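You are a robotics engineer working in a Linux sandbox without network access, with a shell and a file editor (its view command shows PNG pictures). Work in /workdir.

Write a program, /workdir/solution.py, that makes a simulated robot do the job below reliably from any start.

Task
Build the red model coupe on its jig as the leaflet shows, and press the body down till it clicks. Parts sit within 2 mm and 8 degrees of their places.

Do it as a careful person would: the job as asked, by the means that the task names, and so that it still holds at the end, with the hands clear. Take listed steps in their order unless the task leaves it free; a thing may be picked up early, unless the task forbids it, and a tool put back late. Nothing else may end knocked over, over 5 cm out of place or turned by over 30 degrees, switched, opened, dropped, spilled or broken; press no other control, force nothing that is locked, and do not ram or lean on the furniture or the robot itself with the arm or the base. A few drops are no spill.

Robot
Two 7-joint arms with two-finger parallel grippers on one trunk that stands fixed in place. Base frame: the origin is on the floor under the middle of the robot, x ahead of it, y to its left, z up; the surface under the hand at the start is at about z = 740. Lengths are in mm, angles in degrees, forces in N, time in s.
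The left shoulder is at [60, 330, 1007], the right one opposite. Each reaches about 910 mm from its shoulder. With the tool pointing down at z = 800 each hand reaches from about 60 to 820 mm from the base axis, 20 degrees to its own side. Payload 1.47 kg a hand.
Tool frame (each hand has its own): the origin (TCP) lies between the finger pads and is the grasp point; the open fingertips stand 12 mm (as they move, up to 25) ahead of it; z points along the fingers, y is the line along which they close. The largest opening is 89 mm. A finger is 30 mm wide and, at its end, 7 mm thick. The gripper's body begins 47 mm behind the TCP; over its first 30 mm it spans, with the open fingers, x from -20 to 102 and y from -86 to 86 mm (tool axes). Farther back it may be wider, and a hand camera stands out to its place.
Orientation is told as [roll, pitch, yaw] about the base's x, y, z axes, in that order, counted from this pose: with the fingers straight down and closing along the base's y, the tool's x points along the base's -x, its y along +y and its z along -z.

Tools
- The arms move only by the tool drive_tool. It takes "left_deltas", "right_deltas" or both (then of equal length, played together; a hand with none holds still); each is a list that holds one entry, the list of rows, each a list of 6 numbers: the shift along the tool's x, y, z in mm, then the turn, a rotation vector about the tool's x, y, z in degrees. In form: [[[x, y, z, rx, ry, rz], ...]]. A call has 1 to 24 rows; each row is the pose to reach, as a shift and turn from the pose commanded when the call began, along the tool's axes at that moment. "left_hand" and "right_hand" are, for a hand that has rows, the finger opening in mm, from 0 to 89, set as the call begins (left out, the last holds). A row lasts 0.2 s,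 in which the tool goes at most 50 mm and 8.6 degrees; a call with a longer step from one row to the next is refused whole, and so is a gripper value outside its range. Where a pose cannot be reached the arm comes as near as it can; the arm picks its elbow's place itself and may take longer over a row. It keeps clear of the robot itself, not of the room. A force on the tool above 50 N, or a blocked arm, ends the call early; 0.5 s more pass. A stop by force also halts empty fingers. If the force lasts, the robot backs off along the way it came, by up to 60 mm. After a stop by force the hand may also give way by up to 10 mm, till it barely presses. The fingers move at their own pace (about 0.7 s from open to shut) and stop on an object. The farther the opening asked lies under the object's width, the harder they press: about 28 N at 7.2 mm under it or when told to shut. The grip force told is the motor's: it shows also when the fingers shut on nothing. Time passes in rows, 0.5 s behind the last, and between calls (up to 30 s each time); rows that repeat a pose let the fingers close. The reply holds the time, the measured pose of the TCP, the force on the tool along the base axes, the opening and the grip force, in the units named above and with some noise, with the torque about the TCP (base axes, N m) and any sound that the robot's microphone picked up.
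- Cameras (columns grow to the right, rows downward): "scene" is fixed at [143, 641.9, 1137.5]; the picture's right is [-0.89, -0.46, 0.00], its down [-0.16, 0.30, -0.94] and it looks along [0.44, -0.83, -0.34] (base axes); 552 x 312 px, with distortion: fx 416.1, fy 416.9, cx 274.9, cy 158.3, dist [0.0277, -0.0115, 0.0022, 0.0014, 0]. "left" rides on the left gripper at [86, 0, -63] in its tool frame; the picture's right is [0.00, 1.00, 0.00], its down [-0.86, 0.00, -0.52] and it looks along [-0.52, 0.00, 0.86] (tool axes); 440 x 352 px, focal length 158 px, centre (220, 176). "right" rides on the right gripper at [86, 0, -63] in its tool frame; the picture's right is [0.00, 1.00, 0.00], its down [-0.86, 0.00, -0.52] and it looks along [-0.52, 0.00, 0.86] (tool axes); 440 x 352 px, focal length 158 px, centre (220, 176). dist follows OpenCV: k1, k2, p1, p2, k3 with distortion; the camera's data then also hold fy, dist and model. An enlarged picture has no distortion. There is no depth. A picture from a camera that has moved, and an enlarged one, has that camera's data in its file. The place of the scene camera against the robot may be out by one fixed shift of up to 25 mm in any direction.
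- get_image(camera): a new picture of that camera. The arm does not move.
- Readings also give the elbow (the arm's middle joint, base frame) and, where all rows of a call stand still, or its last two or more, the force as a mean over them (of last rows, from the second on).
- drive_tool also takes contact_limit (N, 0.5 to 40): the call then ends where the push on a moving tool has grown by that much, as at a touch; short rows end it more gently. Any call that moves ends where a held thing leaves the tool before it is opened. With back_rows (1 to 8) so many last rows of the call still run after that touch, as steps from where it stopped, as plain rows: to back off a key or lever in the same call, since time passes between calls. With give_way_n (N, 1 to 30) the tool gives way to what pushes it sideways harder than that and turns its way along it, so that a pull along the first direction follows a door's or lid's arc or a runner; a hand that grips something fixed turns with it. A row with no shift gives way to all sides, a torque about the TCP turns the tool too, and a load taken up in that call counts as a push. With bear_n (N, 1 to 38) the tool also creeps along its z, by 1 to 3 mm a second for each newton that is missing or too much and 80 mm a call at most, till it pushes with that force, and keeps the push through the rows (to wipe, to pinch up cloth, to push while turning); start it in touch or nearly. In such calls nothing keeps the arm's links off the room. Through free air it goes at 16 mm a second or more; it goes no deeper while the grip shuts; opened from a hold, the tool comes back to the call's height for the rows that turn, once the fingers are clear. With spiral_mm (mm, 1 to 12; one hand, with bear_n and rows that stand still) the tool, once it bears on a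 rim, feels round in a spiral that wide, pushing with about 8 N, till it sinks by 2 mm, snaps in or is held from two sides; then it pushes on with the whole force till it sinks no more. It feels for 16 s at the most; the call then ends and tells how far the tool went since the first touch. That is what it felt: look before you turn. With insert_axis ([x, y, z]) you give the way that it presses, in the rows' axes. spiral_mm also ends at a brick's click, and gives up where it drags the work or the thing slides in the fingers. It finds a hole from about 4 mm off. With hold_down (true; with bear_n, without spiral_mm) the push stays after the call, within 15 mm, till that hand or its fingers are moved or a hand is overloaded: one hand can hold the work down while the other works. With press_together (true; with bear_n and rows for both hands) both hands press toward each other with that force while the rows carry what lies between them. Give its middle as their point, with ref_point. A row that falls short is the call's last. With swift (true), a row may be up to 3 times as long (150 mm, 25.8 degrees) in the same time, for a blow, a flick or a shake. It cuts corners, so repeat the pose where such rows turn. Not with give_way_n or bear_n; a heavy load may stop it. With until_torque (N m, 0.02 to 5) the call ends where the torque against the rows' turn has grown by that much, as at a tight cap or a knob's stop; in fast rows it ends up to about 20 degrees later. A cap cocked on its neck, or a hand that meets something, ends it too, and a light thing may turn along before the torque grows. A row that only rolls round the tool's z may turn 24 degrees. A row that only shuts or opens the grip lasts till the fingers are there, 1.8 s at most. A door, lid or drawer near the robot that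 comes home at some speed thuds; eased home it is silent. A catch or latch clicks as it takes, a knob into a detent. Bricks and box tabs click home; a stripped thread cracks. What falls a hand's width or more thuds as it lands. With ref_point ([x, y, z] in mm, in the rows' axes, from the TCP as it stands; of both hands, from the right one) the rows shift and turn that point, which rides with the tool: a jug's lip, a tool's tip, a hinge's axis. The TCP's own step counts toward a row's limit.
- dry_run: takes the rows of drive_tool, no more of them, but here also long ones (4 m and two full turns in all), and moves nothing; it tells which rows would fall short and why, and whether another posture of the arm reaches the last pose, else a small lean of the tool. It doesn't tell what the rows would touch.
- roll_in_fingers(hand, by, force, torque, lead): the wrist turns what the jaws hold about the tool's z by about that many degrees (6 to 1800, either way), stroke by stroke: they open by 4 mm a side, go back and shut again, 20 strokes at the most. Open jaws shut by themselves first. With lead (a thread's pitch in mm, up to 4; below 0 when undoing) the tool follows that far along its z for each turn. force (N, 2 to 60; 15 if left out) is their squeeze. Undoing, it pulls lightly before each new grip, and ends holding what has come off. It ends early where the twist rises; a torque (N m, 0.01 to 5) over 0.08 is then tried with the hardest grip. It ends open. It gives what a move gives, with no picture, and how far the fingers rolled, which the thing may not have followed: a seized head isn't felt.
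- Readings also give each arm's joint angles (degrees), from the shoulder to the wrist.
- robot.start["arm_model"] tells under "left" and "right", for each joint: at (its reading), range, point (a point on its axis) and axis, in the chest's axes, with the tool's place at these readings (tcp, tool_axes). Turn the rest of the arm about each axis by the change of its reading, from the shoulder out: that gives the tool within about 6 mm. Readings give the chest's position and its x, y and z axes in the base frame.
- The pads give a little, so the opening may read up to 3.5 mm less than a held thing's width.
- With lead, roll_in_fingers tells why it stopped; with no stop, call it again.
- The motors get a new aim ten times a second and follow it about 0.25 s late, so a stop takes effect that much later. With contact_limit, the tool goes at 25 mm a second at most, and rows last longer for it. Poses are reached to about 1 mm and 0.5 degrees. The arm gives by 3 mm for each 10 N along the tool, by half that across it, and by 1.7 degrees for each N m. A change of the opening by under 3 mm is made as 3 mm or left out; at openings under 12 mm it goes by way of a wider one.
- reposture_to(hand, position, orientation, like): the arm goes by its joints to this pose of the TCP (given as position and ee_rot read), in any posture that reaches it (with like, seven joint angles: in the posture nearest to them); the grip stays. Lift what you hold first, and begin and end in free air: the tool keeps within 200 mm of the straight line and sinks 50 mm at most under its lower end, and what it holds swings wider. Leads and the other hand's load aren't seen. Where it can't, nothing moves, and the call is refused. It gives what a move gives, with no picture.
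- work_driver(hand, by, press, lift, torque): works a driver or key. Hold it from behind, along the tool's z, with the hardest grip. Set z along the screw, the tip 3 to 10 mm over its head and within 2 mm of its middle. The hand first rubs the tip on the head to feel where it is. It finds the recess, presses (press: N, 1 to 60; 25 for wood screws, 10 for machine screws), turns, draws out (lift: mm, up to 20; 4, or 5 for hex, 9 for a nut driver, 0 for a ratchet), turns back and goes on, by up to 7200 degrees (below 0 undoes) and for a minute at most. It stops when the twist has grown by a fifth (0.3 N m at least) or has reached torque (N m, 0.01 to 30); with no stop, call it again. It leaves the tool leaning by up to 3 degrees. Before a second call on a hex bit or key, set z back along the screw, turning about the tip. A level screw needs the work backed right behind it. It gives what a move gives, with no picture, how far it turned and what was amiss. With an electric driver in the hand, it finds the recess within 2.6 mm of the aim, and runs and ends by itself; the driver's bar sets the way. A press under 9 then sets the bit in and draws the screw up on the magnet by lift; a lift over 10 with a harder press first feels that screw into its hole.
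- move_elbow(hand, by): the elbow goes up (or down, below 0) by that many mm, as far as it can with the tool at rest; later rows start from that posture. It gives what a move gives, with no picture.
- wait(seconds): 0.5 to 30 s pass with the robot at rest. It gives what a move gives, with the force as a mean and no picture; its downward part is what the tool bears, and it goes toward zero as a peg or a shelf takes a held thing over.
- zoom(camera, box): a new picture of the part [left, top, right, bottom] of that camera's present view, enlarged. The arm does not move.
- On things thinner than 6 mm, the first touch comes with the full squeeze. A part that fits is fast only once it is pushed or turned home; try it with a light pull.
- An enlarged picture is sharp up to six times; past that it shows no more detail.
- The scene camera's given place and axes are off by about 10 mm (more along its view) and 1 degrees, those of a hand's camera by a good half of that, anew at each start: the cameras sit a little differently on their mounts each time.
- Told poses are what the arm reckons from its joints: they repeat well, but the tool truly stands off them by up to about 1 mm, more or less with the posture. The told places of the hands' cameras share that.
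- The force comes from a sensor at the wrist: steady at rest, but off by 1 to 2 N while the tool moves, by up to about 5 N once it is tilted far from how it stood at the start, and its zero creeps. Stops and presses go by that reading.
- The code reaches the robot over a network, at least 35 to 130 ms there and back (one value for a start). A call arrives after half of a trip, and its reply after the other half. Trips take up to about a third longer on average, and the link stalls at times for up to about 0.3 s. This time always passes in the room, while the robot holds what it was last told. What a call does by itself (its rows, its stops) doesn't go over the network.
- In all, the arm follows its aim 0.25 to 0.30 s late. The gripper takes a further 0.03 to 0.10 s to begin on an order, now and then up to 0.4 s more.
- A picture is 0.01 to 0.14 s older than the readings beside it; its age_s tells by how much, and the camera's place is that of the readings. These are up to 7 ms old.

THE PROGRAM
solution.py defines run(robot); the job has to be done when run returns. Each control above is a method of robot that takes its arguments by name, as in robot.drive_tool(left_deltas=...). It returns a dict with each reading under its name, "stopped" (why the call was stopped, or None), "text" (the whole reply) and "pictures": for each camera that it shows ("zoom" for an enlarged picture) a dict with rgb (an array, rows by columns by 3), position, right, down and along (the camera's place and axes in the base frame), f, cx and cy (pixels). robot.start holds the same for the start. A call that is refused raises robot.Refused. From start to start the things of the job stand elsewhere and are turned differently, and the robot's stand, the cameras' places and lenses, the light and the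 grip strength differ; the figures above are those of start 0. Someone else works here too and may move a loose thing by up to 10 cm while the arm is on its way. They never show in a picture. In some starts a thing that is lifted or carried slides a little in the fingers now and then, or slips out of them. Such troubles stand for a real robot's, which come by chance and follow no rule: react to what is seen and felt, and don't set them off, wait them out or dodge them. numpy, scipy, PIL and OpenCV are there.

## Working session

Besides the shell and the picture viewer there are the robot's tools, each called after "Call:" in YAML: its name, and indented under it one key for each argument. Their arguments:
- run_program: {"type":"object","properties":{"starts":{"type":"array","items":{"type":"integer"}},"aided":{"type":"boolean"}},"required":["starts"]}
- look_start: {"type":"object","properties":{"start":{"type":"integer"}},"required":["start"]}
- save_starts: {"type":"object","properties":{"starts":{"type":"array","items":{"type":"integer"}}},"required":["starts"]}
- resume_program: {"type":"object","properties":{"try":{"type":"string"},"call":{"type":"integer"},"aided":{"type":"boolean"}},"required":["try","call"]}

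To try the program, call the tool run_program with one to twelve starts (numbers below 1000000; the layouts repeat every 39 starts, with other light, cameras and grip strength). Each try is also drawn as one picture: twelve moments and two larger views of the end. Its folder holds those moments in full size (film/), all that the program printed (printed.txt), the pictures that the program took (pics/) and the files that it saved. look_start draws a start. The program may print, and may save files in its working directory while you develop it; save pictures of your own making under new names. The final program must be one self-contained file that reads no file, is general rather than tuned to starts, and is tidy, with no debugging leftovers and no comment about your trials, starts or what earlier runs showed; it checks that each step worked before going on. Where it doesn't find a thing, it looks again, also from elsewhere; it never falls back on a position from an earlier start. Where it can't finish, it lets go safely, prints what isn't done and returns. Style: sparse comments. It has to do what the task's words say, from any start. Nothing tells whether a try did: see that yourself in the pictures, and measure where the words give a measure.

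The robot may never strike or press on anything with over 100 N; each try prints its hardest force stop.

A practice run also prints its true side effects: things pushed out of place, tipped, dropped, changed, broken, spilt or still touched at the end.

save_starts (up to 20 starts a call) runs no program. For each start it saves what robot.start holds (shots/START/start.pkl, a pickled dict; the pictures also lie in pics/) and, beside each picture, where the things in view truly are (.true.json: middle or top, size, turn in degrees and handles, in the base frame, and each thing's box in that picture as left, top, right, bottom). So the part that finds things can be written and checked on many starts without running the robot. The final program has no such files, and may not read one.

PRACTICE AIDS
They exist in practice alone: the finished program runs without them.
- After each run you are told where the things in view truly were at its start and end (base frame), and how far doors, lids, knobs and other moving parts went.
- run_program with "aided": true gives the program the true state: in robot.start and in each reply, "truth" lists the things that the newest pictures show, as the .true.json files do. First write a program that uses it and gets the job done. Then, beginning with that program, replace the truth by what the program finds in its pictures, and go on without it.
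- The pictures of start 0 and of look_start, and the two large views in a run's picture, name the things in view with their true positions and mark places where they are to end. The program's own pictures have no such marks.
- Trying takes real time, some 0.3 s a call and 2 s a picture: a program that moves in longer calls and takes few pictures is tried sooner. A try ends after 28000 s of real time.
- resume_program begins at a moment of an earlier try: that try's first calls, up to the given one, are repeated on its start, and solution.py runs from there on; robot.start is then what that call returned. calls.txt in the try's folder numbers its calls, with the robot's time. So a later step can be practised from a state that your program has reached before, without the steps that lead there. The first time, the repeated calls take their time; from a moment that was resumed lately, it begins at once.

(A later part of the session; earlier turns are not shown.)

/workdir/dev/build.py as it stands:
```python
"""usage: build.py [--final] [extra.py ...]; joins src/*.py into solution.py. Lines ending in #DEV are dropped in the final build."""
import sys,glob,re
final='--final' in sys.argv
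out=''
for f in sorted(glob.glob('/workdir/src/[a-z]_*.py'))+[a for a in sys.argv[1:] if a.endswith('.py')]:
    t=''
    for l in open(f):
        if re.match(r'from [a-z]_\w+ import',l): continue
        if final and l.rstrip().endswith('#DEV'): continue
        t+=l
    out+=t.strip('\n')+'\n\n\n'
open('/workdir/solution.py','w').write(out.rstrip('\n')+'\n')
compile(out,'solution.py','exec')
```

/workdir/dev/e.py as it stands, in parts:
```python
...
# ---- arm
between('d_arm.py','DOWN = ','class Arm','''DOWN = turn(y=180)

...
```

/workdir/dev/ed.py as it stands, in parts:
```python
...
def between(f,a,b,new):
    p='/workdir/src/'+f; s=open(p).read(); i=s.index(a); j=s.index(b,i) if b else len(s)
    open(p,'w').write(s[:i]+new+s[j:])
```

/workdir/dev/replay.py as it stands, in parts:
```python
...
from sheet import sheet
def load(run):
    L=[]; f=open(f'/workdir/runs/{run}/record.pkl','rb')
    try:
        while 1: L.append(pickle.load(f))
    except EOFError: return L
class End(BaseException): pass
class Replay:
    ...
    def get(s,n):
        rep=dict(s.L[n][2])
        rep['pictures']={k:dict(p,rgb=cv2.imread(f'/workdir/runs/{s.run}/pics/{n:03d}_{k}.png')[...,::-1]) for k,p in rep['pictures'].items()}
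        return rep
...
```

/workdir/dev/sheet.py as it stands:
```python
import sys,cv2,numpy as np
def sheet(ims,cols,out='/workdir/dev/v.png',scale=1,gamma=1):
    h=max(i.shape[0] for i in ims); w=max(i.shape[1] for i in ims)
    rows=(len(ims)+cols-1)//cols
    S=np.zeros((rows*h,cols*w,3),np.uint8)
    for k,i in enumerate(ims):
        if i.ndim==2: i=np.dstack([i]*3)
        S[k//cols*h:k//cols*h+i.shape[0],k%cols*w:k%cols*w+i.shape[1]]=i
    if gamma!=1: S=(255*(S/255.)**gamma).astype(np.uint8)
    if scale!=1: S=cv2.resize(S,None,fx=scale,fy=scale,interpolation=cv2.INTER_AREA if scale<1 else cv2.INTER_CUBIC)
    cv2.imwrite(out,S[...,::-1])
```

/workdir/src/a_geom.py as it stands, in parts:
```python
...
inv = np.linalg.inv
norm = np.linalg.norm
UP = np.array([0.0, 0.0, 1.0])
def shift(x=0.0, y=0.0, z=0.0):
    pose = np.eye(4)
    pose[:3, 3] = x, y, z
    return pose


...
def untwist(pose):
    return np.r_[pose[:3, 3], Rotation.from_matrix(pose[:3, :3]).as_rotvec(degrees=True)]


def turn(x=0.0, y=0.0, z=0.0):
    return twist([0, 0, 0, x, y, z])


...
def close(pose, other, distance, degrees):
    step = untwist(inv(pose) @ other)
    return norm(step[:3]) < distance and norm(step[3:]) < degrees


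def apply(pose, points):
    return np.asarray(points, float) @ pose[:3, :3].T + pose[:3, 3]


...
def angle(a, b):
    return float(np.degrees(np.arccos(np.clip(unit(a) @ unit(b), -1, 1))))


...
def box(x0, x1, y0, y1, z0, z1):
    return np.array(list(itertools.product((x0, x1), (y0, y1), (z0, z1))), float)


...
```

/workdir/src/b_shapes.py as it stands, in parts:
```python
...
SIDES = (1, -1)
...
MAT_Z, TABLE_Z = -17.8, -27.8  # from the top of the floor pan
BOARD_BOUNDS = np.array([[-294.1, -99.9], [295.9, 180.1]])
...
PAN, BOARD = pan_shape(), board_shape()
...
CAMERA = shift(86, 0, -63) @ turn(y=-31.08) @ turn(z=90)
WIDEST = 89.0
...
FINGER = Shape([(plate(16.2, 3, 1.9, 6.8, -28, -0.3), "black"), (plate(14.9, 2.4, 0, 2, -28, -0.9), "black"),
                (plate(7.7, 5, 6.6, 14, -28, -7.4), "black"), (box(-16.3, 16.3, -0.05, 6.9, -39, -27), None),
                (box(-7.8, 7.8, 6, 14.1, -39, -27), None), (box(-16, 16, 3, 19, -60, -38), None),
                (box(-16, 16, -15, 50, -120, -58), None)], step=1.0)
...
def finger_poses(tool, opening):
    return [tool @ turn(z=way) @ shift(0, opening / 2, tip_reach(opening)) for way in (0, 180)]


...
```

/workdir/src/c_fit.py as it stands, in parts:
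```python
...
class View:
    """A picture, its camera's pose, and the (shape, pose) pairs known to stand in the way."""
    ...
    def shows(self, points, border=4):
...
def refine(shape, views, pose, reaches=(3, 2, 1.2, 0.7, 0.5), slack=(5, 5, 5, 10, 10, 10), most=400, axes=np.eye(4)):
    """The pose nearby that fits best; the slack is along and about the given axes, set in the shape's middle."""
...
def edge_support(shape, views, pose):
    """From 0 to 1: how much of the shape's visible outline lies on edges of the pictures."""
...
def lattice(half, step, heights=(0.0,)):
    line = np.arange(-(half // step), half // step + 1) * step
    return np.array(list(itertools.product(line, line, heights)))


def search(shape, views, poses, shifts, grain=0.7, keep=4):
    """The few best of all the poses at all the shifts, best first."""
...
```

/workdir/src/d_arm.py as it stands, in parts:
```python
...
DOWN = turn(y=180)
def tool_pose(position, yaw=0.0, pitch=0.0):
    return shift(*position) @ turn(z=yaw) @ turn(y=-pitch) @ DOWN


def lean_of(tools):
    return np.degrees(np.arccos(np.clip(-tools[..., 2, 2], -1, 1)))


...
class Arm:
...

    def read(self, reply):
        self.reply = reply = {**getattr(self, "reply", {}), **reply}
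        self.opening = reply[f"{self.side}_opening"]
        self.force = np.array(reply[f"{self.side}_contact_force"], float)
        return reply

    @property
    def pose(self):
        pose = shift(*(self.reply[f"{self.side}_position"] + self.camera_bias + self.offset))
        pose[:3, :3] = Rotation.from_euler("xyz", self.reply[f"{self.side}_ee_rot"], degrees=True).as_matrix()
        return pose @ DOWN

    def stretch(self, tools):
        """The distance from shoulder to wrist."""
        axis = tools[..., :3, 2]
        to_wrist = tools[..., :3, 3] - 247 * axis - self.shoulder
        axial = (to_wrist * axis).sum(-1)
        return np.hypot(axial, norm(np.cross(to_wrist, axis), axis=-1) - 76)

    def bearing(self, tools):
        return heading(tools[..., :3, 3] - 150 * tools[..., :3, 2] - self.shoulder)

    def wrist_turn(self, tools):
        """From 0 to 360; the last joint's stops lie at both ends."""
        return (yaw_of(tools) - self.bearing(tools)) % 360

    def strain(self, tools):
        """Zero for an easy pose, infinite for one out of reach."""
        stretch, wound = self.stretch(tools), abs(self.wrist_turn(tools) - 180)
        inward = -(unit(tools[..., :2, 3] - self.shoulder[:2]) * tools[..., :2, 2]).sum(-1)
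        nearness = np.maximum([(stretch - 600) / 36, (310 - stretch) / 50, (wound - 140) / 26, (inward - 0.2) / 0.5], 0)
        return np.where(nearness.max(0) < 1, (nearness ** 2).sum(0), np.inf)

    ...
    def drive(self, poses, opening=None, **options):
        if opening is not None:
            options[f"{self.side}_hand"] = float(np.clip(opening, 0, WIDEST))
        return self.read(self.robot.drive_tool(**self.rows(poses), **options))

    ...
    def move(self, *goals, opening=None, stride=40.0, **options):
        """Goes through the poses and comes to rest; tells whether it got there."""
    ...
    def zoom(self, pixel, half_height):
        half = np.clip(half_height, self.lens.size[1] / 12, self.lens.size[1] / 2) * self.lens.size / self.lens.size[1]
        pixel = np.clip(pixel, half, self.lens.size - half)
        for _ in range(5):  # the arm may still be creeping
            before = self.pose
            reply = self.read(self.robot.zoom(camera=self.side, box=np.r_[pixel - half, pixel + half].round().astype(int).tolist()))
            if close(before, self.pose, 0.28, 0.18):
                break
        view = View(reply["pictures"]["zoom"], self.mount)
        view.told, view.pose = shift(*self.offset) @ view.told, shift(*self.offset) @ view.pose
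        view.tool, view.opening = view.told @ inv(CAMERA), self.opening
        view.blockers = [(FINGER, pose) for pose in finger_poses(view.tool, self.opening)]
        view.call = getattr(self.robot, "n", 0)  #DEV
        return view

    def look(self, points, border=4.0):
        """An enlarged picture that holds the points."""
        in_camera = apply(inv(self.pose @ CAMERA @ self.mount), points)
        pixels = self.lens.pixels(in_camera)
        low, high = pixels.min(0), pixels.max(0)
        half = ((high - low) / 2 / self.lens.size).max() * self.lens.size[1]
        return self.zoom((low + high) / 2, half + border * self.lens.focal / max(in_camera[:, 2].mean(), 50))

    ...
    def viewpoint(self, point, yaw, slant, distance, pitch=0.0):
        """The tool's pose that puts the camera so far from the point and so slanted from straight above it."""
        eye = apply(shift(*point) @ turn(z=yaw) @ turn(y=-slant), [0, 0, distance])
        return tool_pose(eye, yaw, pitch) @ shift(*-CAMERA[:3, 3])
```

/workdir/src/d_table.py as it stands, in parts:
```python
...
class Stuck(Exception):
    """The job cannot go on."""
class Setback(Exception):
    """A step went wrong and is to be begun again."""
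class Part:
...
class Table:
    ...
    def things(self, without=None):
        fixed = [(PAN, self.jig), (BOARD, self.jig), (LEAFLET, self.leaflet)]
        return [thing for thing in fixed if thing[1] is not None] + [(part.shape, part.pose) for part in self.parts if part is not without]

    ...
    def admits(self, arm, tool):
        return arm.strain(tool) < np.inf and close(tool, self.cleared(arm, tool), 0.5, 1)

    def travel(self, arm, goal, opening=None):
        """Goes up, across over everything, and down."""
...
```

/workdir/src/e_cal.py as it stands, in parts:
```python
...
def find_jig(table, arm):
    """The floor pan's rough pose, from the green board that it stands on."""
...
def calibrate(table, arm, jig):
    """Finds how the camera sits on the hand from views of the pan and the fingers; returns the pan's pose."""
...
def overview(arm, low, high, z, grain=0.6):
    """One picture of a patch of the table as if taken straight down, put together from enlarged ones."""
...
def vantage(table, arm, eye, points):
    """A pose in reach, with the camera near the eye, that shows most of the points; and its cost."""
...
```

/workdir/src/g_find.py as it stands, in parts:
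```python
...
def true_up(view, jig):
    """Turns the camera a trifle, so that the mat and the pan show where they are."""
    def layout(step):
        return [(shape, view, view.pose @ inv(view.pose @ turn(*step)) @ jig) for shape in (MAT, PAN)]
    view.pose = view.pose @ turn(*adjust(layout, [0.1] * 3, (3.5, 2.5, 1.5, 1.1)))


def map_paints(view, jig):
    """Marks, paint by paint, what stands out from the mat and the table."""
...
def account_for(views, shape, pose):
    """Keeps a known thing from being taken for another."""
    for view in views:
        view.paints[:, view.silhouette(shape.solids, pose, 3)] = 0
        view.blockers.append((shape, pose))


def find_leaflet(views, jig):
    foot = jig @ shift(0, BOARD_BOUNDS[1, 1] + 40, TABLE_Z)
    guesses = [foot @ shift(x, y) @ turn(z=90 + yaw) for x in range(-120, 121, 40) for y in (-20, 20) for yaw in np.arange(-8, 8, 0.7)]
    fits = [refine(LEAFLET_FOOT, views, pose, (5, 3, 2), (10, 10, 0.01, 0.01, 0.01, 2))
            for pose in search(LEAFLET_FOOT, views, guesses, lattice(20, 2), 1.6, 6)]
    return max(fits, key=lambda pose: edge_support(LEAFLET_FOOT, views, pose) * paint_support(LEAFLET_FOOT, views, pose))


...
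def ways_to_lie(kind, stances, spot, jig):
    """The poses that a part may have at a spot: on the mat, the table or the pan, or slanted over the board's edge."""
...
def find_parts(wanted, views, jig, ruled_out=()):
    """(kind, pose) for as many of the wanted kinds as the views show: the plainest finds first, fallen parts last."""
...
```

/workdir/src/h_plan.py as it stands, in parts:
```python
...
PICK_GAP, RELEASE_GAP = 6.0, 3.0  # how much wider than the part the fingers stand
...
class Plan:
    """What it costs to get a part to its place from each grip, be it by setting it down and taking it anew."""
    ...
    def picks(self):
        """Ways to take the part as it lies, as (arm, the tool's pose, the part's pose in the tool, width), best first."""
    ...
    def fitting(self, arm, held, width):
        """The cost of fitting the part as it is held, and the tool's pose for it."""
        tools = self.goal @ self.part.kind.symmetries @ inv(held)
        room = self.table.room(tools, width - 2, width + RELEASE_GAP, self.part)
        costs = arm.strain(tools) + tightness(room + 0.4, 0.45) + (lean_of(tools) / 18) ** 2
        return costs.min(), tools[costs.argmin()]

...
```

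View /workdir/dev/v.png

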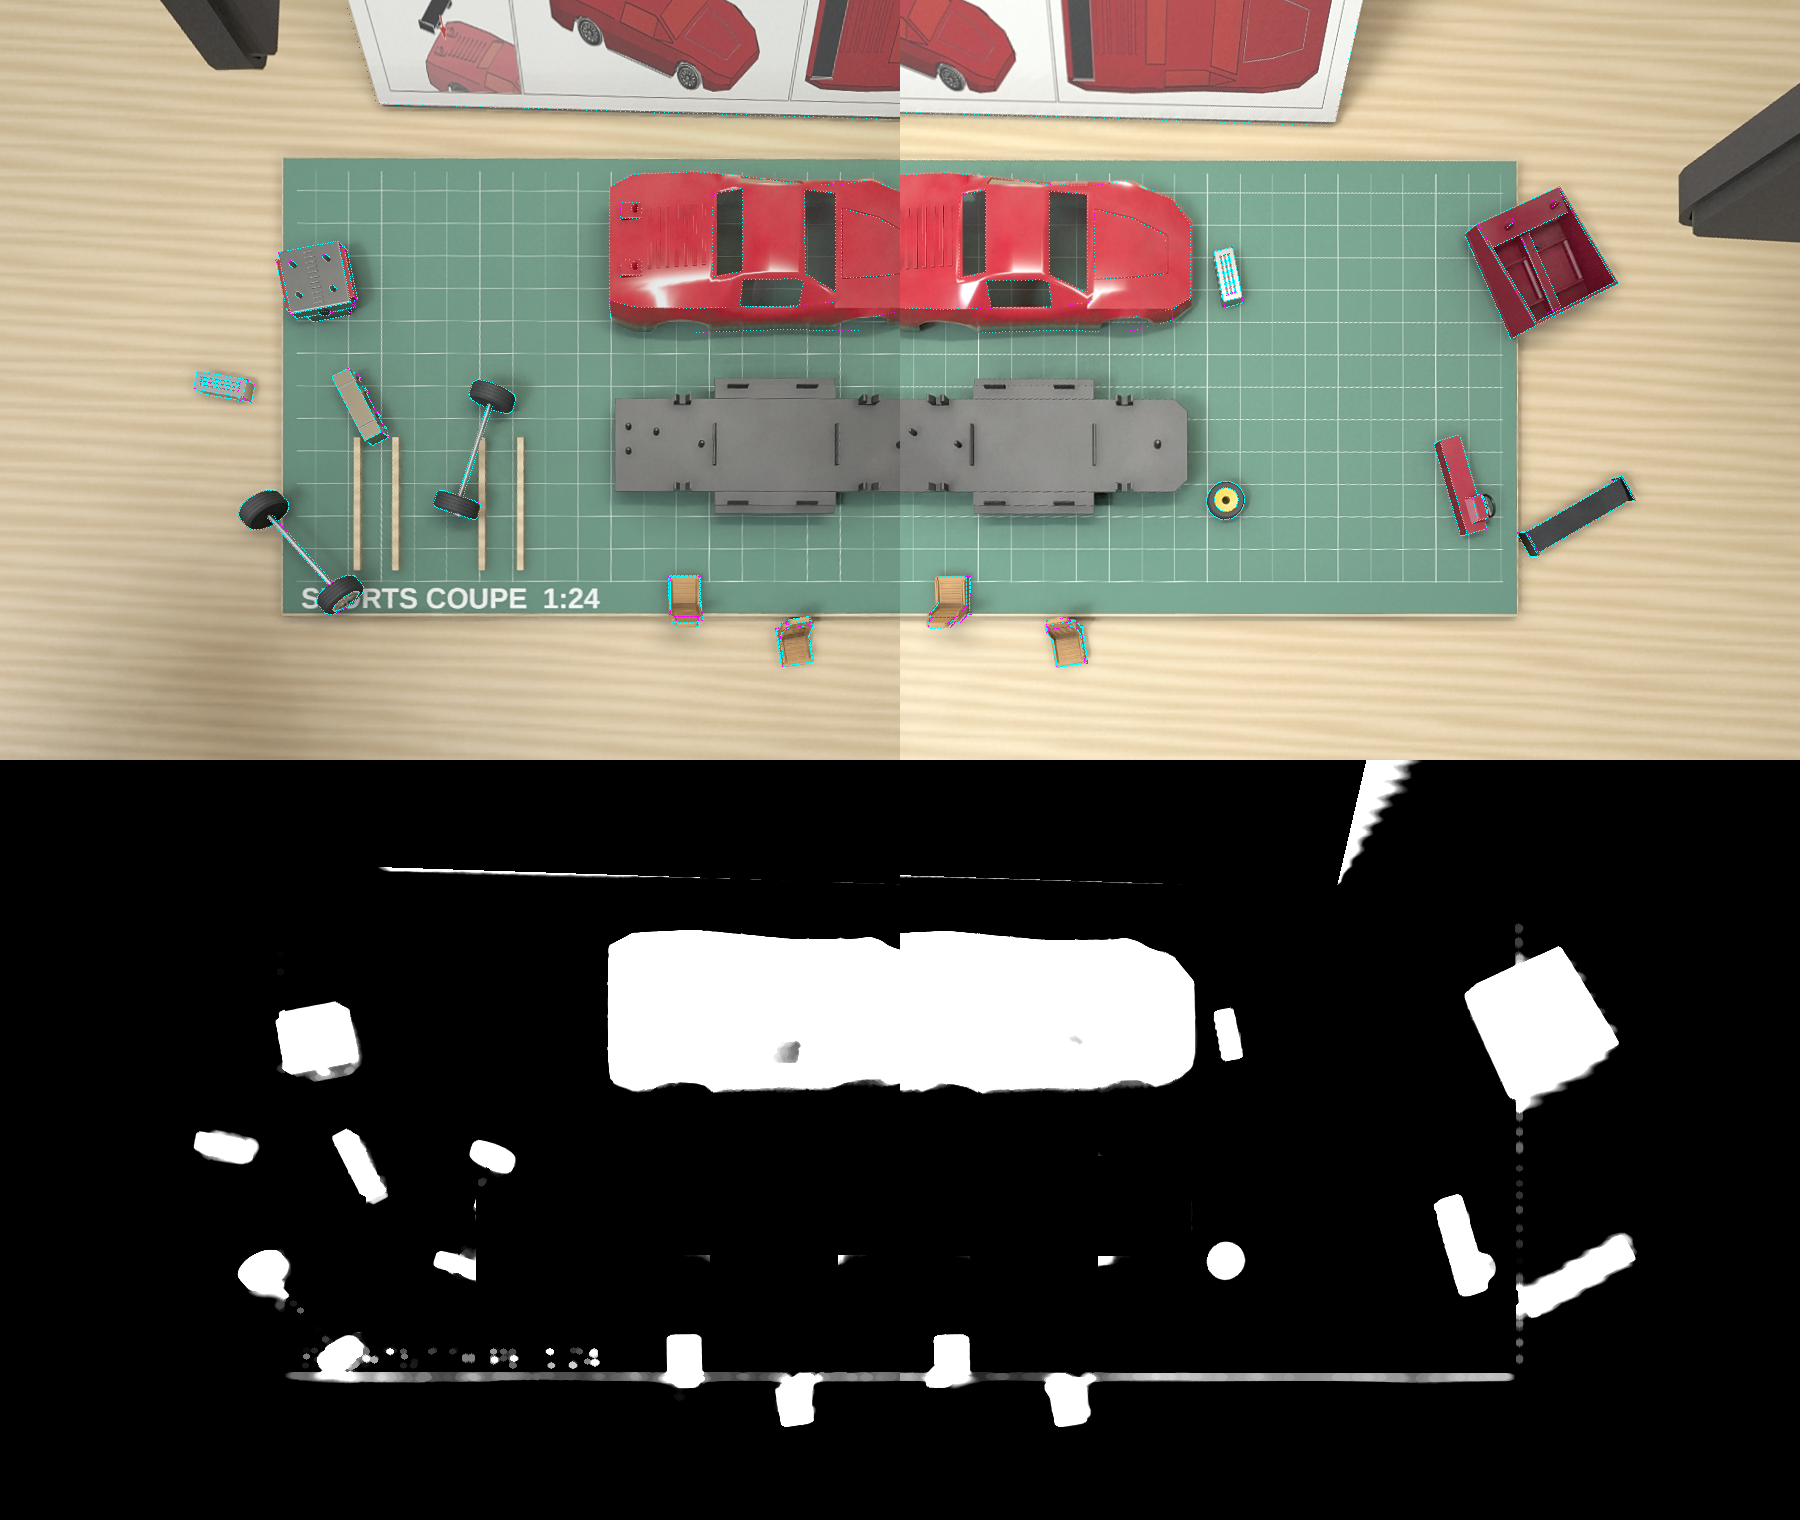

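```bash
cd /workdir && cat > src/i_bench.py <<'E'
from h_plan import *  #DEV

# ---------------------------------------------------------------- looking over the bench

STATIONS = ((10, -300), (-130, -70), (-130, 70), (10, 300))  # of the camera, from the board's middle


def note(*_): pass  #DEV


class Bench:
    """Both arms and the table. One arm works while the other waits aside."""

    def __init__(self, robot):
        self.arms = [Arm(robot, side) for side in ("right", "left")]
        self.table = Table()

    def park(self, arm):
        spot = tool_pose([330, 440 * arm.sign, 980])
        if norm((arm.pose - spot)[:3, 3]) > 20:
            self.table.travel(arm, tool_pose(spot[:3, 3], arm.bearing(spot) + np.clip(arm.wrist_turn(arm.pose), 70, 290)))

    def make_way(self, arm):
        self.park(self.arms[arm is self.arms[0]])

    def go(self, arm, tool, opening=None):
        self.make_way(arm)
        self.table.travel(arm, tool, opening)

    def nearer_arm(self, point):
        return self.arms[int(point[1] > 0)]

    def set_up(self):
        table = self.table
        for arm in self.arms[::-1]:
            self.make_way(arm)
            tries = (calibrate(table, arm, find_jig(table, arm) if table.jig is None else table.jig) for _ in range(3))
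            jig = next((jig for jig in tries if jig is not None), None)
            if jig is None:
                raise Stuck(f"the {arm.side} camera does not make out the floor pan")
            if table.jig is None:
                table.jig = jig
            arm.offset = (table.jig - jig)[:3, 3]

    def survey(self, wanted, ruled_out=()):
        """Finds the loose parts anew."""
        table, views = self.table, []
        middle = apply(table.jig, np.r_[BOARD_BOUNDS.mean(0), MAT_Z])
        for dx, dy in STATIONS:
            eye = middle + [dx, dy, 400]
            patch = middle + [-40, 190 * np.sign(dy), 5]
            arm = self.nearer_arm(eye)
            self.go(arm, vantage(table, arm, eye, patch + lattice(240, 40))[1], WIDEST)
            views.append(overview(arm, patch[:2] - 270, patch[:2] + 270, patch[2]))
            true_up(views[-1], table.jig)
            map_paints(views[-1], table.jig)
        if table.leaflet is None:
            table.leaflet = find_leaflet(views, table.jig)
        table.parts = [part for part in table.parts if part.place is not None]
        for shape, pose in table.things():
            if shape is not BOARD:
                account_for(views, shape, pose)
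        table.parts += [Part(kind, pose) for kind, pose in find_parts(wanted, views, table.jig, ruled_out)]
        print("survey", [(p.kind.name, p.middle.round().tolist()) for p in table.parts if p.place is None])  #DEV

    def viewpoints(self, arm, part):
        """Poses from which the camera sees the part close by, with the direction to the camera and a cost for each."""
        lens, options = arm.lens, []
        points = apply(part.pose, part.shape.skin[:30])
        for azimuth, slant in itertools.product(range(0, 360, 30), (20, 40)):
            direction = apply(turn(z=azimuth) @ turn(y=-slant), UP)
            for distance, aside, pitch in itertools.product((125, 160, 220), (0, -50, 50, -90, 90), (0, 20, -15, 40)):
                tool = arm.viewpoint(part.middle + direction * (distance + part.shape.radius), azimuth + aside, 0, 0, pitch)
                lens.pose, lens.blockers = tool @ CAMERA, [(FINGER, pose) for pose in finger_poses(tool, WIDEST)]
                if arm.strain(tool) < 0.7 and self.table.admits(arm, tool) and lens.shows(points, 25).all():
                    lens.blockers = self.table.things(part)
                    options.append((tool, direction, distance / 400 + abs(aside) / 600 - lens.shows(points + 1.5 * UP).mean()))
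                    break
        return options

    def look_at(self, arm, part, border):
        view = arm.look(apply(part.pose, part.shape.corners), border)
        view.blockers += [(shape, shift(z=-1.0) @ pose) for shape, pose in self.table.things(part)]
        return view

    def look_around(self, part, count=3):
        """Close views of the part from directions well apart."""
        arm = self.nearer_arm(part.middle)
        options, taken, views = self.viewpoints(arm, part), [], []
        while options and len(views) < count:
            costs = [cost + abs(arm.wrist_turn(tool) - arm.wrist_turn(arm.pose)) / 1500 + direction[2]
                     + 3 * sum(np.exp(-angle(direction, other) / 25) for other in taken) for tool, direction, cost in options]
            tool, direction, _ = options.pop(int(np.argmin(costs)))
            self.go(arm, tool, WIDEST)
            taken.append(direction)
            views.append(self.look_at(arm, part, 14))
        return views

    def examine(self, part):
        """Settles how the part lies; returns the views."""
        kind, shape, jig = part.kind, part.shape, self.table.jig
        views = self.look_around(part)
        shifts = lattice(7, 0.7)
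        guesses = [search(shape, views, [part.pose @ twin], lattice(7, 0.7, (-2, 0, 2)), 0.5, 1)[0] for twin in [np.eye(4)] + kind.twins]
        for stance in kind.stances:
            guesses += search(shape, views, ways_to_lie(kind, [stance], part.middle, jig), shifts, 0.6, 2)
        fits = [refine(shape, views, pose, (2, 1.5, 1, 0.6, 0.4), most=250) for pose in guesses]
        scores = [edge_support(shape, views, pose) for pose in fits]
        part.pose = fits[int(np.argmax(scores))]
        print("examine", kind.name, np.round(scores, 2), part.middle.round(1), round(angle(part.pose[:3, 2], UP)))  #DEV
        note("examine", views, part)  #DEV
        if max(scores) < 0.3:
            raise Setback(f"the {kind.name} is not where it was")
        return views
E
cat > dev/x_rec.py <<'E'
import pickle as _pk, time as _tm
class _Rec:
    def __init__(s,r):
        s.r=r; s.start=r.start; s.Refused=r.Refused; s.L=[]; s.n=0; s.put('start',{},r.start)
    def put(s,name,kw,rep):
        rep=dict(rep); rep['pictures']={k:{a:p[a] for a in ('position','right','down','along','f','cx','cy')} for k,p in rep.get('pictures',{}).items()} if name in('start','zoom','get_image') else {}
        s.L.append((name,kw,rep))
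    def __getattr__(s,name):
        def call(**kw):
            s.n+=1; CALLS[0]=s.n
            try: rep=getattr(s.r,name)(**kw)
            except s.Refused as e:
                s.put(name,kw,dict(refused=str(e))); raise
            s.put(name,kw,rep); return rep
        return call
CALLS=[0]; NOTES=[]; STATE={}
def note(what,views,part,**more):
    b=STATE['bench']; t=b.table
    NOTES.append(dict(what=what,call=CALLS[0],kind=part.kind.name,pose=part.pose.copy(),jig=t.jig,leaflet=t.leaflet,
        others=[(p.kind.name,p.pose.copy(),p.place) for p in t.parts if p is not part],arms=[(a.mount,a.offset.copy(),a.camera_bias) for a in b.arms],
        views=[dict(call=v.call,pose=v.pose,focal=v.focal,centre=v.centre,tool=v.tool,opening=v.opening) for v in views],**more))
_init=Bench.__init__
def _init2(self,robot): _init(self,robot); STATE['bench']=self
Bench.__init__=_init2
_run=run; _print=print
def print(*a): _print(f'[{CALLS[0]}]',*a,flush=True)
def run(robot):
    np.set_printoptions(suppress=True,linewidth=200,legacy='1.25')
    if hasattr(robot,'replay'): return _run(robot)
    r=_Rec(robot); t=_tm.process_time()
    try: _run(r)
    finally:
        with open('record.pkl','wb') as f: _pk.dump(dict(calls=r.L,notes=NOTES),f)
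        print(f'cpu {_tm.process_time()-t:.0f}')
E
cat > dev/x_probe.py <<'E'
def probe(b,arm,part,held,goal,limit=22):
    f0=arm.force.copy()
    for i in range(45):
        r=arm.drive([shift(z=-0.8)@arm.pose]*3)
        e=untwist(inv(goal)@arm.pose@held); f=arm.force-f0
        extra=[l for l in r['text'].split('\n') if not l.startswith(('left_','right_','chest','clock'))]
        if norm(f)>0.6 or extra: print('   ',e[:3].round(1),(f@goal[:3,:3]).round(1),arm.opening,extra or '')
        if f[2]>limit or e[2]<-6: break
def run(robot):
    b=Bench(robot); T=b.table
    b.set_up(); b.survey([k for k,_ in STEPS])
    for kind,place in STEPS:
      try:
        part=[p for p in T.parts if p.kind is kind and p.place is None][0]; goal=T.jig@shift(*place); shape=part.shape
        print('=====',kind.name)
        views=b.examine(part)
        plan=Plan(T,b.arms,part,goal)
        arm,tool,held,width=next(plan.picks())
        grip=inv(part.pose)@tool
        b.go(arm,tool@shift(z=-30),min(width+PICK_GAP,WIDEST))
        v=b.look_at(arm,part,8)
        p=refine(shape,[v],part.pose,(1.5,1,.6,.4),(1,1,.1,.1,.1,.5))
        print('pre',untwist(inv(part.pose)@p).round(2),edge_support(shape,[v],p).round(2),'opening',arm.opening,width+PICK_GAP); part.pose=p; note('pre',[v],part)
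        ok=arm.move(part.pose@grip,contact_limit=6)
        print('down',ok,untwist(inv(part.pose@grip)@arm.pose).round(2),arm.force,arm.reply['stopped'])
        r=arm.grip(width-8); print('grip',arm.opening,width,r[f'{arm.side}_grip_force'],arm.force)
        arm.load=apply(held,shape.corners)
        arm.move(shift(z=35)@arm.pose,stride=12)
        part.pose=arm.pose@held; v=b.look_at(arm,part,6)
        p=refine(shape,[v],part.pose,(1.5,1,.6,.4),(1,.5,1,2,4,2),axes=v.tool)
        print('hand',(inv(v.tool)@p-held)[:3,3].round(2),untwist(inv(v.tool)@p@inv(held))[3:].round(1),edge_support(shape,[v],p).round(2),arm.opening); part.pose=p; note('hand',[v],part); held=inv(v.tool)@p
        c,tool=plan.fitting(arm,held,width); print('fit cost',c,lean_of(tool))
        sym=tool@held
        b.go(arm,shift(z=25 if kind in(BODY,SEAT) else 13)@tool)
        part.pose=arm.pose@held; v=b.look_at(arm,part,6)
        p=refine(shape,[v],part.pose,(1.5,1,.6,.4),(1,.5,1,2,4,2),axes=v.tool)
        print('hover',(inv(v.tool)@p-held)[:3,3].round(2),untwist(inv(v.tool)@p@inv(held))[3:].round(1),edge_support(shape,[v],p).round(2),arm.opening); part.pose=p; held=inv(v.tool)@p
        pv=[arm.look(apply(T.jig,box(0,92*e,-38,38,0,8)),4) for e in SIDES]
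        for w in pv: w.blockers+=[(q.shape,q.pose) for q in T.parts]
        j=refine(PAN,pv,T.jig,(1.5,1,.6,.4),(1,1,1,.1,.1,.3)); print('pan',untwist(inv(T.jig)@j).round(2),edge_support(PAN,pv,j).round(2))
        note('hover',[v]+pv,part,seen=j)
        sym=j@inv(T.jig)@sym; tool=sym@inv(held)
        for _ in range(2): arm.move(shift(z=10)@tool); print('at',untwist(inv(sym)@arm.pose@held).round(2))
        goal2=j@shift(*place); h2=held@inv(sym)@goal2
        probe(b,arm,part,h2,goal2,35 if kind is BODY else 22)
        part.pose=arm.pose@held; v=b.look_at(arm,part,8); p=refine(shape,[v],part.pose,(3,2,1.5,1,.6,.4),(1,1,3,2,2,2)); part.pose=p
        print('pushed',untwist(inv(goal2)@p@inv(sym)@goal2).round(2)); note('pushed',[v],part)
        arm.drive([shift(z=max(arm.force[2]-1,0)*0.3)@arm.pose]*3); print('unload',arm.force)
        r=arm.grip(width+RELEASE_GAP); print('open',arm.opening,arm.force); arm.load=np.zeros((0,3))
        arm.move(arm.pose@shift(z=-30),stride=10)
        v=b.look_at(arm,part,8); p=refine(shape,[v],part.pose,(3,2,1.5,1,.6,.4),(1,1,3,2,2,2)); part.pose=p
        print('left',untwist(inv(goal2)@p@inv(sym)@goal2).round(2)); note('left',[v],part)
        part.pose=goal; part.place=place
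      except Setback as e:
        print('SETBACK',e); break
E
python3 - <<'E'
from dev.ed import *
sub('d_arm.py','''        self.reply = reply = {**getattr(self, "reply", {}), **reply}
''','''        self.reply = reply
''')
E
python3 dev/build.py dev/x_probe.py dev/x_rec.py && python3 - <<'E'
import json
print(open('/workdir/runs/008_start0/pics/003_zoom.json').read())
E
```

```text
{"position": [406.5, -63.3, 1177.0], "right": [-0.0452, 0.999, -0.0012], "down": [0.9323, 0.0426, 0.3591], "along": [0.3589, 0.015, -0.9333], "f": 158.2, "cx": 220.0, "cy": 176.0, "age_s": 0.028}
```

Call:
run_program:
  starts: [0]

```text
start 0: the program crashed; ended at 7 s after 3 calls; force stops 0; side effects: none; picture: runs/009_start0/film.png
truly, at the start (base frame, mm): wheel set middle [518.0, 179.0, 763.0], turned -48.0 degrees; wheel set middle [577.0, 79.0, 763.0], turned -108.0 degrees; engine block middle [678.0, 172.0, 760.0], turned -169.0 degrees; intake plenum middle [621.0, 237.0, 744.0], turned 80.0 degrees; intake plenum middle [684.0, -211.0, 754.0], turned 11.0 degrees; rear silencer middle [605.0, 148.0, 756.0], turned 117.0 degrees; spare wheel middle [550.0, -210.0, 754.0], turned -80.0 degrees; cockpit tub middle [694.0, -398.0, 759.0], turned 27.0 degrees; tan bucket seat middle [490.0, -45.0, 766.0], turned 1.0 degrees; tan bucket seat middle [465.0, -113.0, 756.0], turned -170.0 degrees; cockpit dashboard middle [560.0, -354.0, 757.0], turned 106.0 degrees; rear wing middle [542.0, -424.0, 746.0], turned -150.0 degrees; coupe body middle [692.0, -95.0, 770.0], turned -90.0 degrees; black floor pan middle [580.0, -95.0, 769.0], turned -90.0 degrees; coupe project board middle [620.0, -95.0, 753.0], turned -90.0 degrees
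truly, at the end (base frame, mm): wheel set middle [518.0, 179.0, 763.0], turned -48.0 degrees; wheel set middle [577.0, 79.0, 763.0], turned -108.0 degrees; engine block middle [678.0, 172.0, 760.0], turned -169.0 degrees; intake plenum middle [621.0, 237.0, 744.0], turned 80.0 degrees; intake plenum middle [684.0, -211.0, 754.0], turned 11.0 degrees; rear silencer middle [605.0, 148.0, 756.0], turned 117.0 degrees; spare wheel middle [550.0, -210.0, 754.0], turned -80.0 degrees; cockpit tub middle [694.0, -398.0, 759.0], turned 27.0 degrees; tan bucket seat middle [490.0, -45.0, 766.0], turned 1.0 degrees; tan bucket seat middle [465.0, -113.0, 756.0], turned -170.0 degrees; cockpit dashboard middle [560.0, -354.0, 757.0], turned 106.0 degrees; rear wing middle [542.0, -424.0, 746.0], turned -150.0 degrees; coupe body middle [692.0, -95.0, 770.0], turned -90.0 degrees; black floor pan middle [580.0, -95.0, 769.0], turned -90.0 degrees; coupe project board middle [620.0, -95.0, 753.0], turned -90.0 degrees
Traceback (most recent call last):
  File "solution.py", line 1456, in run
    if hasattr(robot,'replay'): return _run(robot)
                                       ~~~~^^^^^^^
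  File "solution.py", line 1381, in run
    b.set_up(); b.survey([k for k,_ in STEPS])
    ~~~~~~~~^^
  File "solution.py", line 1292, in set_up
    jig = next((jig for jig in tries if jig is not None), None)
  File "solution.py", line 1292, in <genexpr>
    jig = next((jig for jig in tries if jig is not None), None)
                               ^^^^^
  File "solution.py", line 1291, in <genexpr>
    tries = (calibrate(table, arm, find_jig(table, arm) if table.jig is None else table.jig) for _ in range(3))
                                   ~~~~~~~~^^^^^^^^^^^^
  File "solution.py", line 829, in find_jig
    view = arm.look_wide()
  File "solution.py", line 738, in look_wide
    return self.zoom(self.lens.size / 2, self.lens.size[1] / 2)
           ~~~~~~~~~^^^^^^^^^^^^^^^^^^^^^^^^^^^^^^^^^^^^^^^^^^^
  File "solution.py", line 719, in zoom
    reply = self.read(self.robot.zoom(camera=self.side, box=np.r_[pixel - half, pixel + half].round().astype(int).tolist()))
  File "solution.py", line 647, in read
    self.opening = reply[f"{self.side}_opening"]
                   ~~~~~^^^^^^^^^^^^^^^^^^^^^^^^
KeyError: 'left_opening'
```

```bash
cd /workdir && python3 - <<'E'
from dev.ed import *
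sub('/workdir/dev/x_rec.py',"if hasattr(robot,'replay')","if type(robot).__name__=='Replay'")
between('d_arm.py','    def read(self, reply):','    def stretch','''    def read(self, reply):
        self.reply = reply
        self.opening = reply[f"{self.side}_opening"]
        self.force = np.array(reply[f"{self.side}_contact_force"], float)
        roll, pitch, yaw = reply[f"{self.side}_ee_rot"]
        self.told = shift(*reply[f"{self.side}_position"] + self.camera_bias) @ turn(z=yaw) @ turn(y=pitch) @ turn(x=roll) @ DOWN
        return reply

    @property
    def pose(self):
        return shift(*self.offset) @ self.told

''')
between('d_arm.py','        for _ in range(5):  # the arm','        view.told, view.pose = shift','''        window = np.r_[pixel - half, pixel + half].round().astype(int).tolist()
        for _ in range(5):  # the arm may still be creeping
            view = View(self.robot.zoom(camera=self.side, box=window)["pictures"]["zoom"], self.mount)
            before, self.told = self.told, view.told @ inv(CAMERA)
            if close(before, self.told, 0.28, 0.18):
                break
''')
E
python3 dev/build.py dev/x_probe.py dev/x_rec.py
```

```text
(no output)
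```

Call:
run_program:
  starts: [0]

```text
start 0: the program crashed; ended at 11 s after 6 calls; force stops 0; side effects: none; picture: runs/010_start0/film.png
truly, at the start (base frame, mm): wheel set middle [518.0, 179.0, 763.0], turned -48.0 degrees; wheel set middle [577.0, 79.0, 763.0], turned -108.0 degrees; engine block middle [678.0, 172.0, 760.0], turned -169.0 degrees; intake plenum middle [621.0, 237.0, 744.0], turned 80.0 degrees; intake plenum middle [684.0, -211.0, 754.0], turned 11.0 degrees; rear silencer middle [605.0, 148.0, 756.0], turned 117.0 degrees; spare wheel middle [550.0, -210.0, 754.0], turned -80.0 degrees; cockpit tub middle [694.0, -398.0, 759.0], turned 27.0 degrees; tan bucket seat middle [490.0, -45.0, 766.0], turned 1.0 degrees; tan bucket seat middle [465.0, -113.0, 756.0], turned -170.0 degrees; cockpit dashboard middle [560.0, -354.0, 757.0], turned 106.0 degrees; rear wing middle [542.0, -424.0, 746.0], turned -150.0 degrees; coupe body middle [692.0, -95.0, 770.0], turned -90.0 degrees; black floor pan middle [580.0, -95.0, 769.0], turned -90.0 degrees; coupe project board middle [620.0, -95.0, 753.0], turned -90.0 degrees
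truly, at the end (base frame, mm): wheel set middle [518.0, 179.0, 763.0], turned -48.0 degrees; wheel set middle [577.0, 79.0, 763.0], turned -108.0 degrees; engine block middle [678.0, 172.0, 760.0], turned -169.0 degrees; intake plenum middle [621.0, 237.0, 744.0], turned 80.0 degrees; intake plenum middle [684.0, -211.0, 754.0], turned 11.0 degrees; rear silencer middle [605.0, 148.0, 756.0], turned 117.0 degrees; spare wheel middle [550.0, -210.0, 754.0], turned -80.0 degrees; cockpit tub middle [694.0, -398.0, 759.0], turned 27.0 degrees; tan bucket seat middle [490.0, -45.0, 766.0], turned 1.0 degrees; tan bucket seat middle [465.0, -113.0, 756.0], turned -170.0 degrees; cockpit dashboard middle [560.0, -354.0, 757.0], turned 106.0 degrees; rear wing middle [542.0, -424.0, 746.0], turned -150.0 degrees; coupe body middle [692.0, -95.0, 770.0], turned -90.0 degrees; black floor pan middle [580.0, -95.0, 769.0], turned -90.0 degrees; coupe project board middle [620.0, -95.0, 753.0], turned -90.0 degrees; coupe leaflet middle [886.0, -70.0, 873.0], turned -91.0 degrees
[5]   travel fell short [ 67.1  18.  -67.6  -1.1  -0.1   8.2] None [37.1, 60.2, -6.6, 25.9, 11.9, 101.9, -143.3]
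[6]   travel fell short [ 60.8  17.1 -59.7  -1.   -0.2   7.3] None [36.3, 61.9, -4.9, 24.1, 10.6, 101.7, -142.2]
[6] cpu 0
Traceback (most recent call last):
  File "solution.py", line 1458, in run
    try: _run(r)
         ~~~~^^^
  File "solution.py", line 1381, in run
    b.set_up(); b.survey([k for k,_ in STEPS])
    ~~~~~~~~^^
  File "solution.py", line 1292, in set_up
    jig = next((jig for jig in tries if jig is not None), None)
  File "solution.py", line 1292, in <genexpr>
    jig = next((jig for jig in tries if jig is not None), None)
                               ^^^^^
  File "solution.py", line 1291, in <genexpr>
    tries = (calibrate(table, arm, find_jig(table, arm) if table.jig is None else table.jig) for _ in range(3))
             ~~~~~~~~~^^^^^^^^^^^^^^^^^^^^^^^^^^^^^^^^^^^^^^^^^^^^^^^^^^^^^^^^^^^^^^^^^^^^^^
  File "solution.py", line 852, in calibrate
    table.travel(arm, arm.viewpoint(jig[:3, 3], yaw * arm.sign, slant, 190, pitch), opening)
    ~~~~~~~~~~~~^^^^^^^^^^^^^^^^^^^^^^^^^^^^^^^^^^^^^^^^^^^^^^^^^^^^^^^^^^^^^^^^^^^^^^^^^^^^
  File "solution.py", line 819, in travel
    raise Setback(f"the {arm.side} arm did not get through")
<run_path>.Setback: the left arm did not get through
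```

```bash
cd /workdir && python3 - <<'E'
from dev.ed import *
p='/workdir/dev/replay.py'
s=open(p).read()
i=s.index('def load'); j=s.index('class End')
s=s[:i]+'''def folder(run):
    run=str(run)
    return sorted(glob.glob(f'/workdir/runs/{run}' if '_' in run else f'/workdir/runs/*_start{run}'))[-1]
def record(run): return pickle.load(open(folder(run)+'/record.pkl','rb'))
def load(run): return record(run)['calls']
def pic(run,n,k='zoom'): return cv2.imread(f'{folder(run)}/pics/{n:03d}_{k}.png')[...,::-1]
'''+s[j:]
s=s.replace("cv2.imread(f'/workdir/runs/{s.run}/pics/{n:03d}_{k}.png')[...,::-1]","pic(s.run,n,k)")
open(p,'w').write(s)
E
ls runs/010_start0 runs/010_start0/pics; cd dev; python3 - <<'E'
from replay import *
L=load(0)
for n,k,r in L: print(n,r.get('left_position'),r.get('left_ee_rot'),r.get('right_position'))
print(L[-1][2]['text']); print(L[3][2])
sheet([pic(0,3),pic(0,4)],2)
E
```

```text
runs/010_start0:
calls.txt
film
film.png
pics
printed.txt
record.pkl
solution.py

runs/010_start0/pics:
000_left.json
000_left.png
000_right.json
000_right.png
000_scene.json
000_scene.png
004_zoom.json
004_zoom.png
005_zoom.json
005_zoom.png
start [443.8, 131.3, 1030.6] [0.0, 0.1, 0.1] [409.0, -215.9, 1098.4]
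drive_tool [443.8, 131.0, 1030.6] [0.0, 0.1, 0.1] [329.9, -440.3, 980.5]
drive_tool [479.3, -60.8, 1099.8] [0.2, 9.9, -12.9] [329.9, -440.4, 980.5]
zoom None None None
zoom None None None
drive_tool [579.7, -75.5, 955.6] [-0.3, 9.9, 1.7] [330.0, -440.1, 980.5]
drive_tool [584.6, -75.6, 946.8] [-0.3, 9.8, 2.6] [329.9, -440.1, 980.5]
clock: 10.5
left_position: [584.6, -75.6, 946.8]
left_ee_rot: [-0.3, 9.8, 2.6]
left_contact_force: [0.5, 0.4, 0.3]
left_ft_torque: [-0.06, 0.07, 0.0]
left_opening: 30.0
left_grip_force: 0.2
left_joint angles: [36.3, 61.9, -4.9, 24.1, 10.6, 101.7, -142.2]
left_elbow: [291.0, 165.8, 1099.1]
left hand out of reach, approached as far as the arm can: row 2 (row 2: the arm is stretched; short by 22.0 mm and 2.0 degrees)
right_position: [329.9, -440.1, 980.5]
right_ee_rot: [-0.2, 0.1, -92.2]
right_contact_force: [0.0, 0.2, -0.1]
right_ft_torque: [-0.02, -0.01, 0.0]
right_opening: 88.9
right_grip_force: 0.1
right_joint angles: [32.3, -51.6, -41.6, 144.6, -31.7, 80.5, -78.4]
right_elbow: [-95.0, -468.9, 1220.0]
left joints allow a turn about the tool's z of: [30.0, -320.0]
chest position: [0.2, 0.2, 1007.0]
chest axes: [[1.0, 0.0, 0.0], [0.0, 1.0, 0.0], [0.0, 0.0, 1.0]]
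{'stopped': None, 'text': '1.00 times; it has an f, cx and cy of its own', '1.00 times; it has an f, cx and cy of its own': '', 'pictures': {'zoom': {'position': array([ 407.3,  -44.8, 1176.5]), 'right': array([0.2229, 0.9748, 0.0035]), 'down': array([ 0.9086, -0.2091,  0.3618]), 'along': array([ 0.3534, -0.0775, -0.9323]), 'f': 158.2, 'cx': 220.0, 'cy': 176.0}}}[ WARN:0@0.011] global loadsave.cpp:275 findDecoder imread_('/workdir/runs/010_start0/pics/003_zoom.png'): can't open/read file: check file path/integrity
Traceback (most recent call last):
  File "<stdin>", line 5, in <module>
  File "/workdir/dev/replay.py", line 10, in pic
    def pic(run,n,k='zoom'): return cv2.imread(f'{folder(run)}/pics/{n:03d}_{k}.png')[...,::-1]
                                    ~~~~~~~~~~~~~~~~~~~~~~~~~~~~~~~~~~~~~~~~~~~~~~~~~^^^^^^^^^^
TypeError: 'NoneType' object is not subscriptable
```

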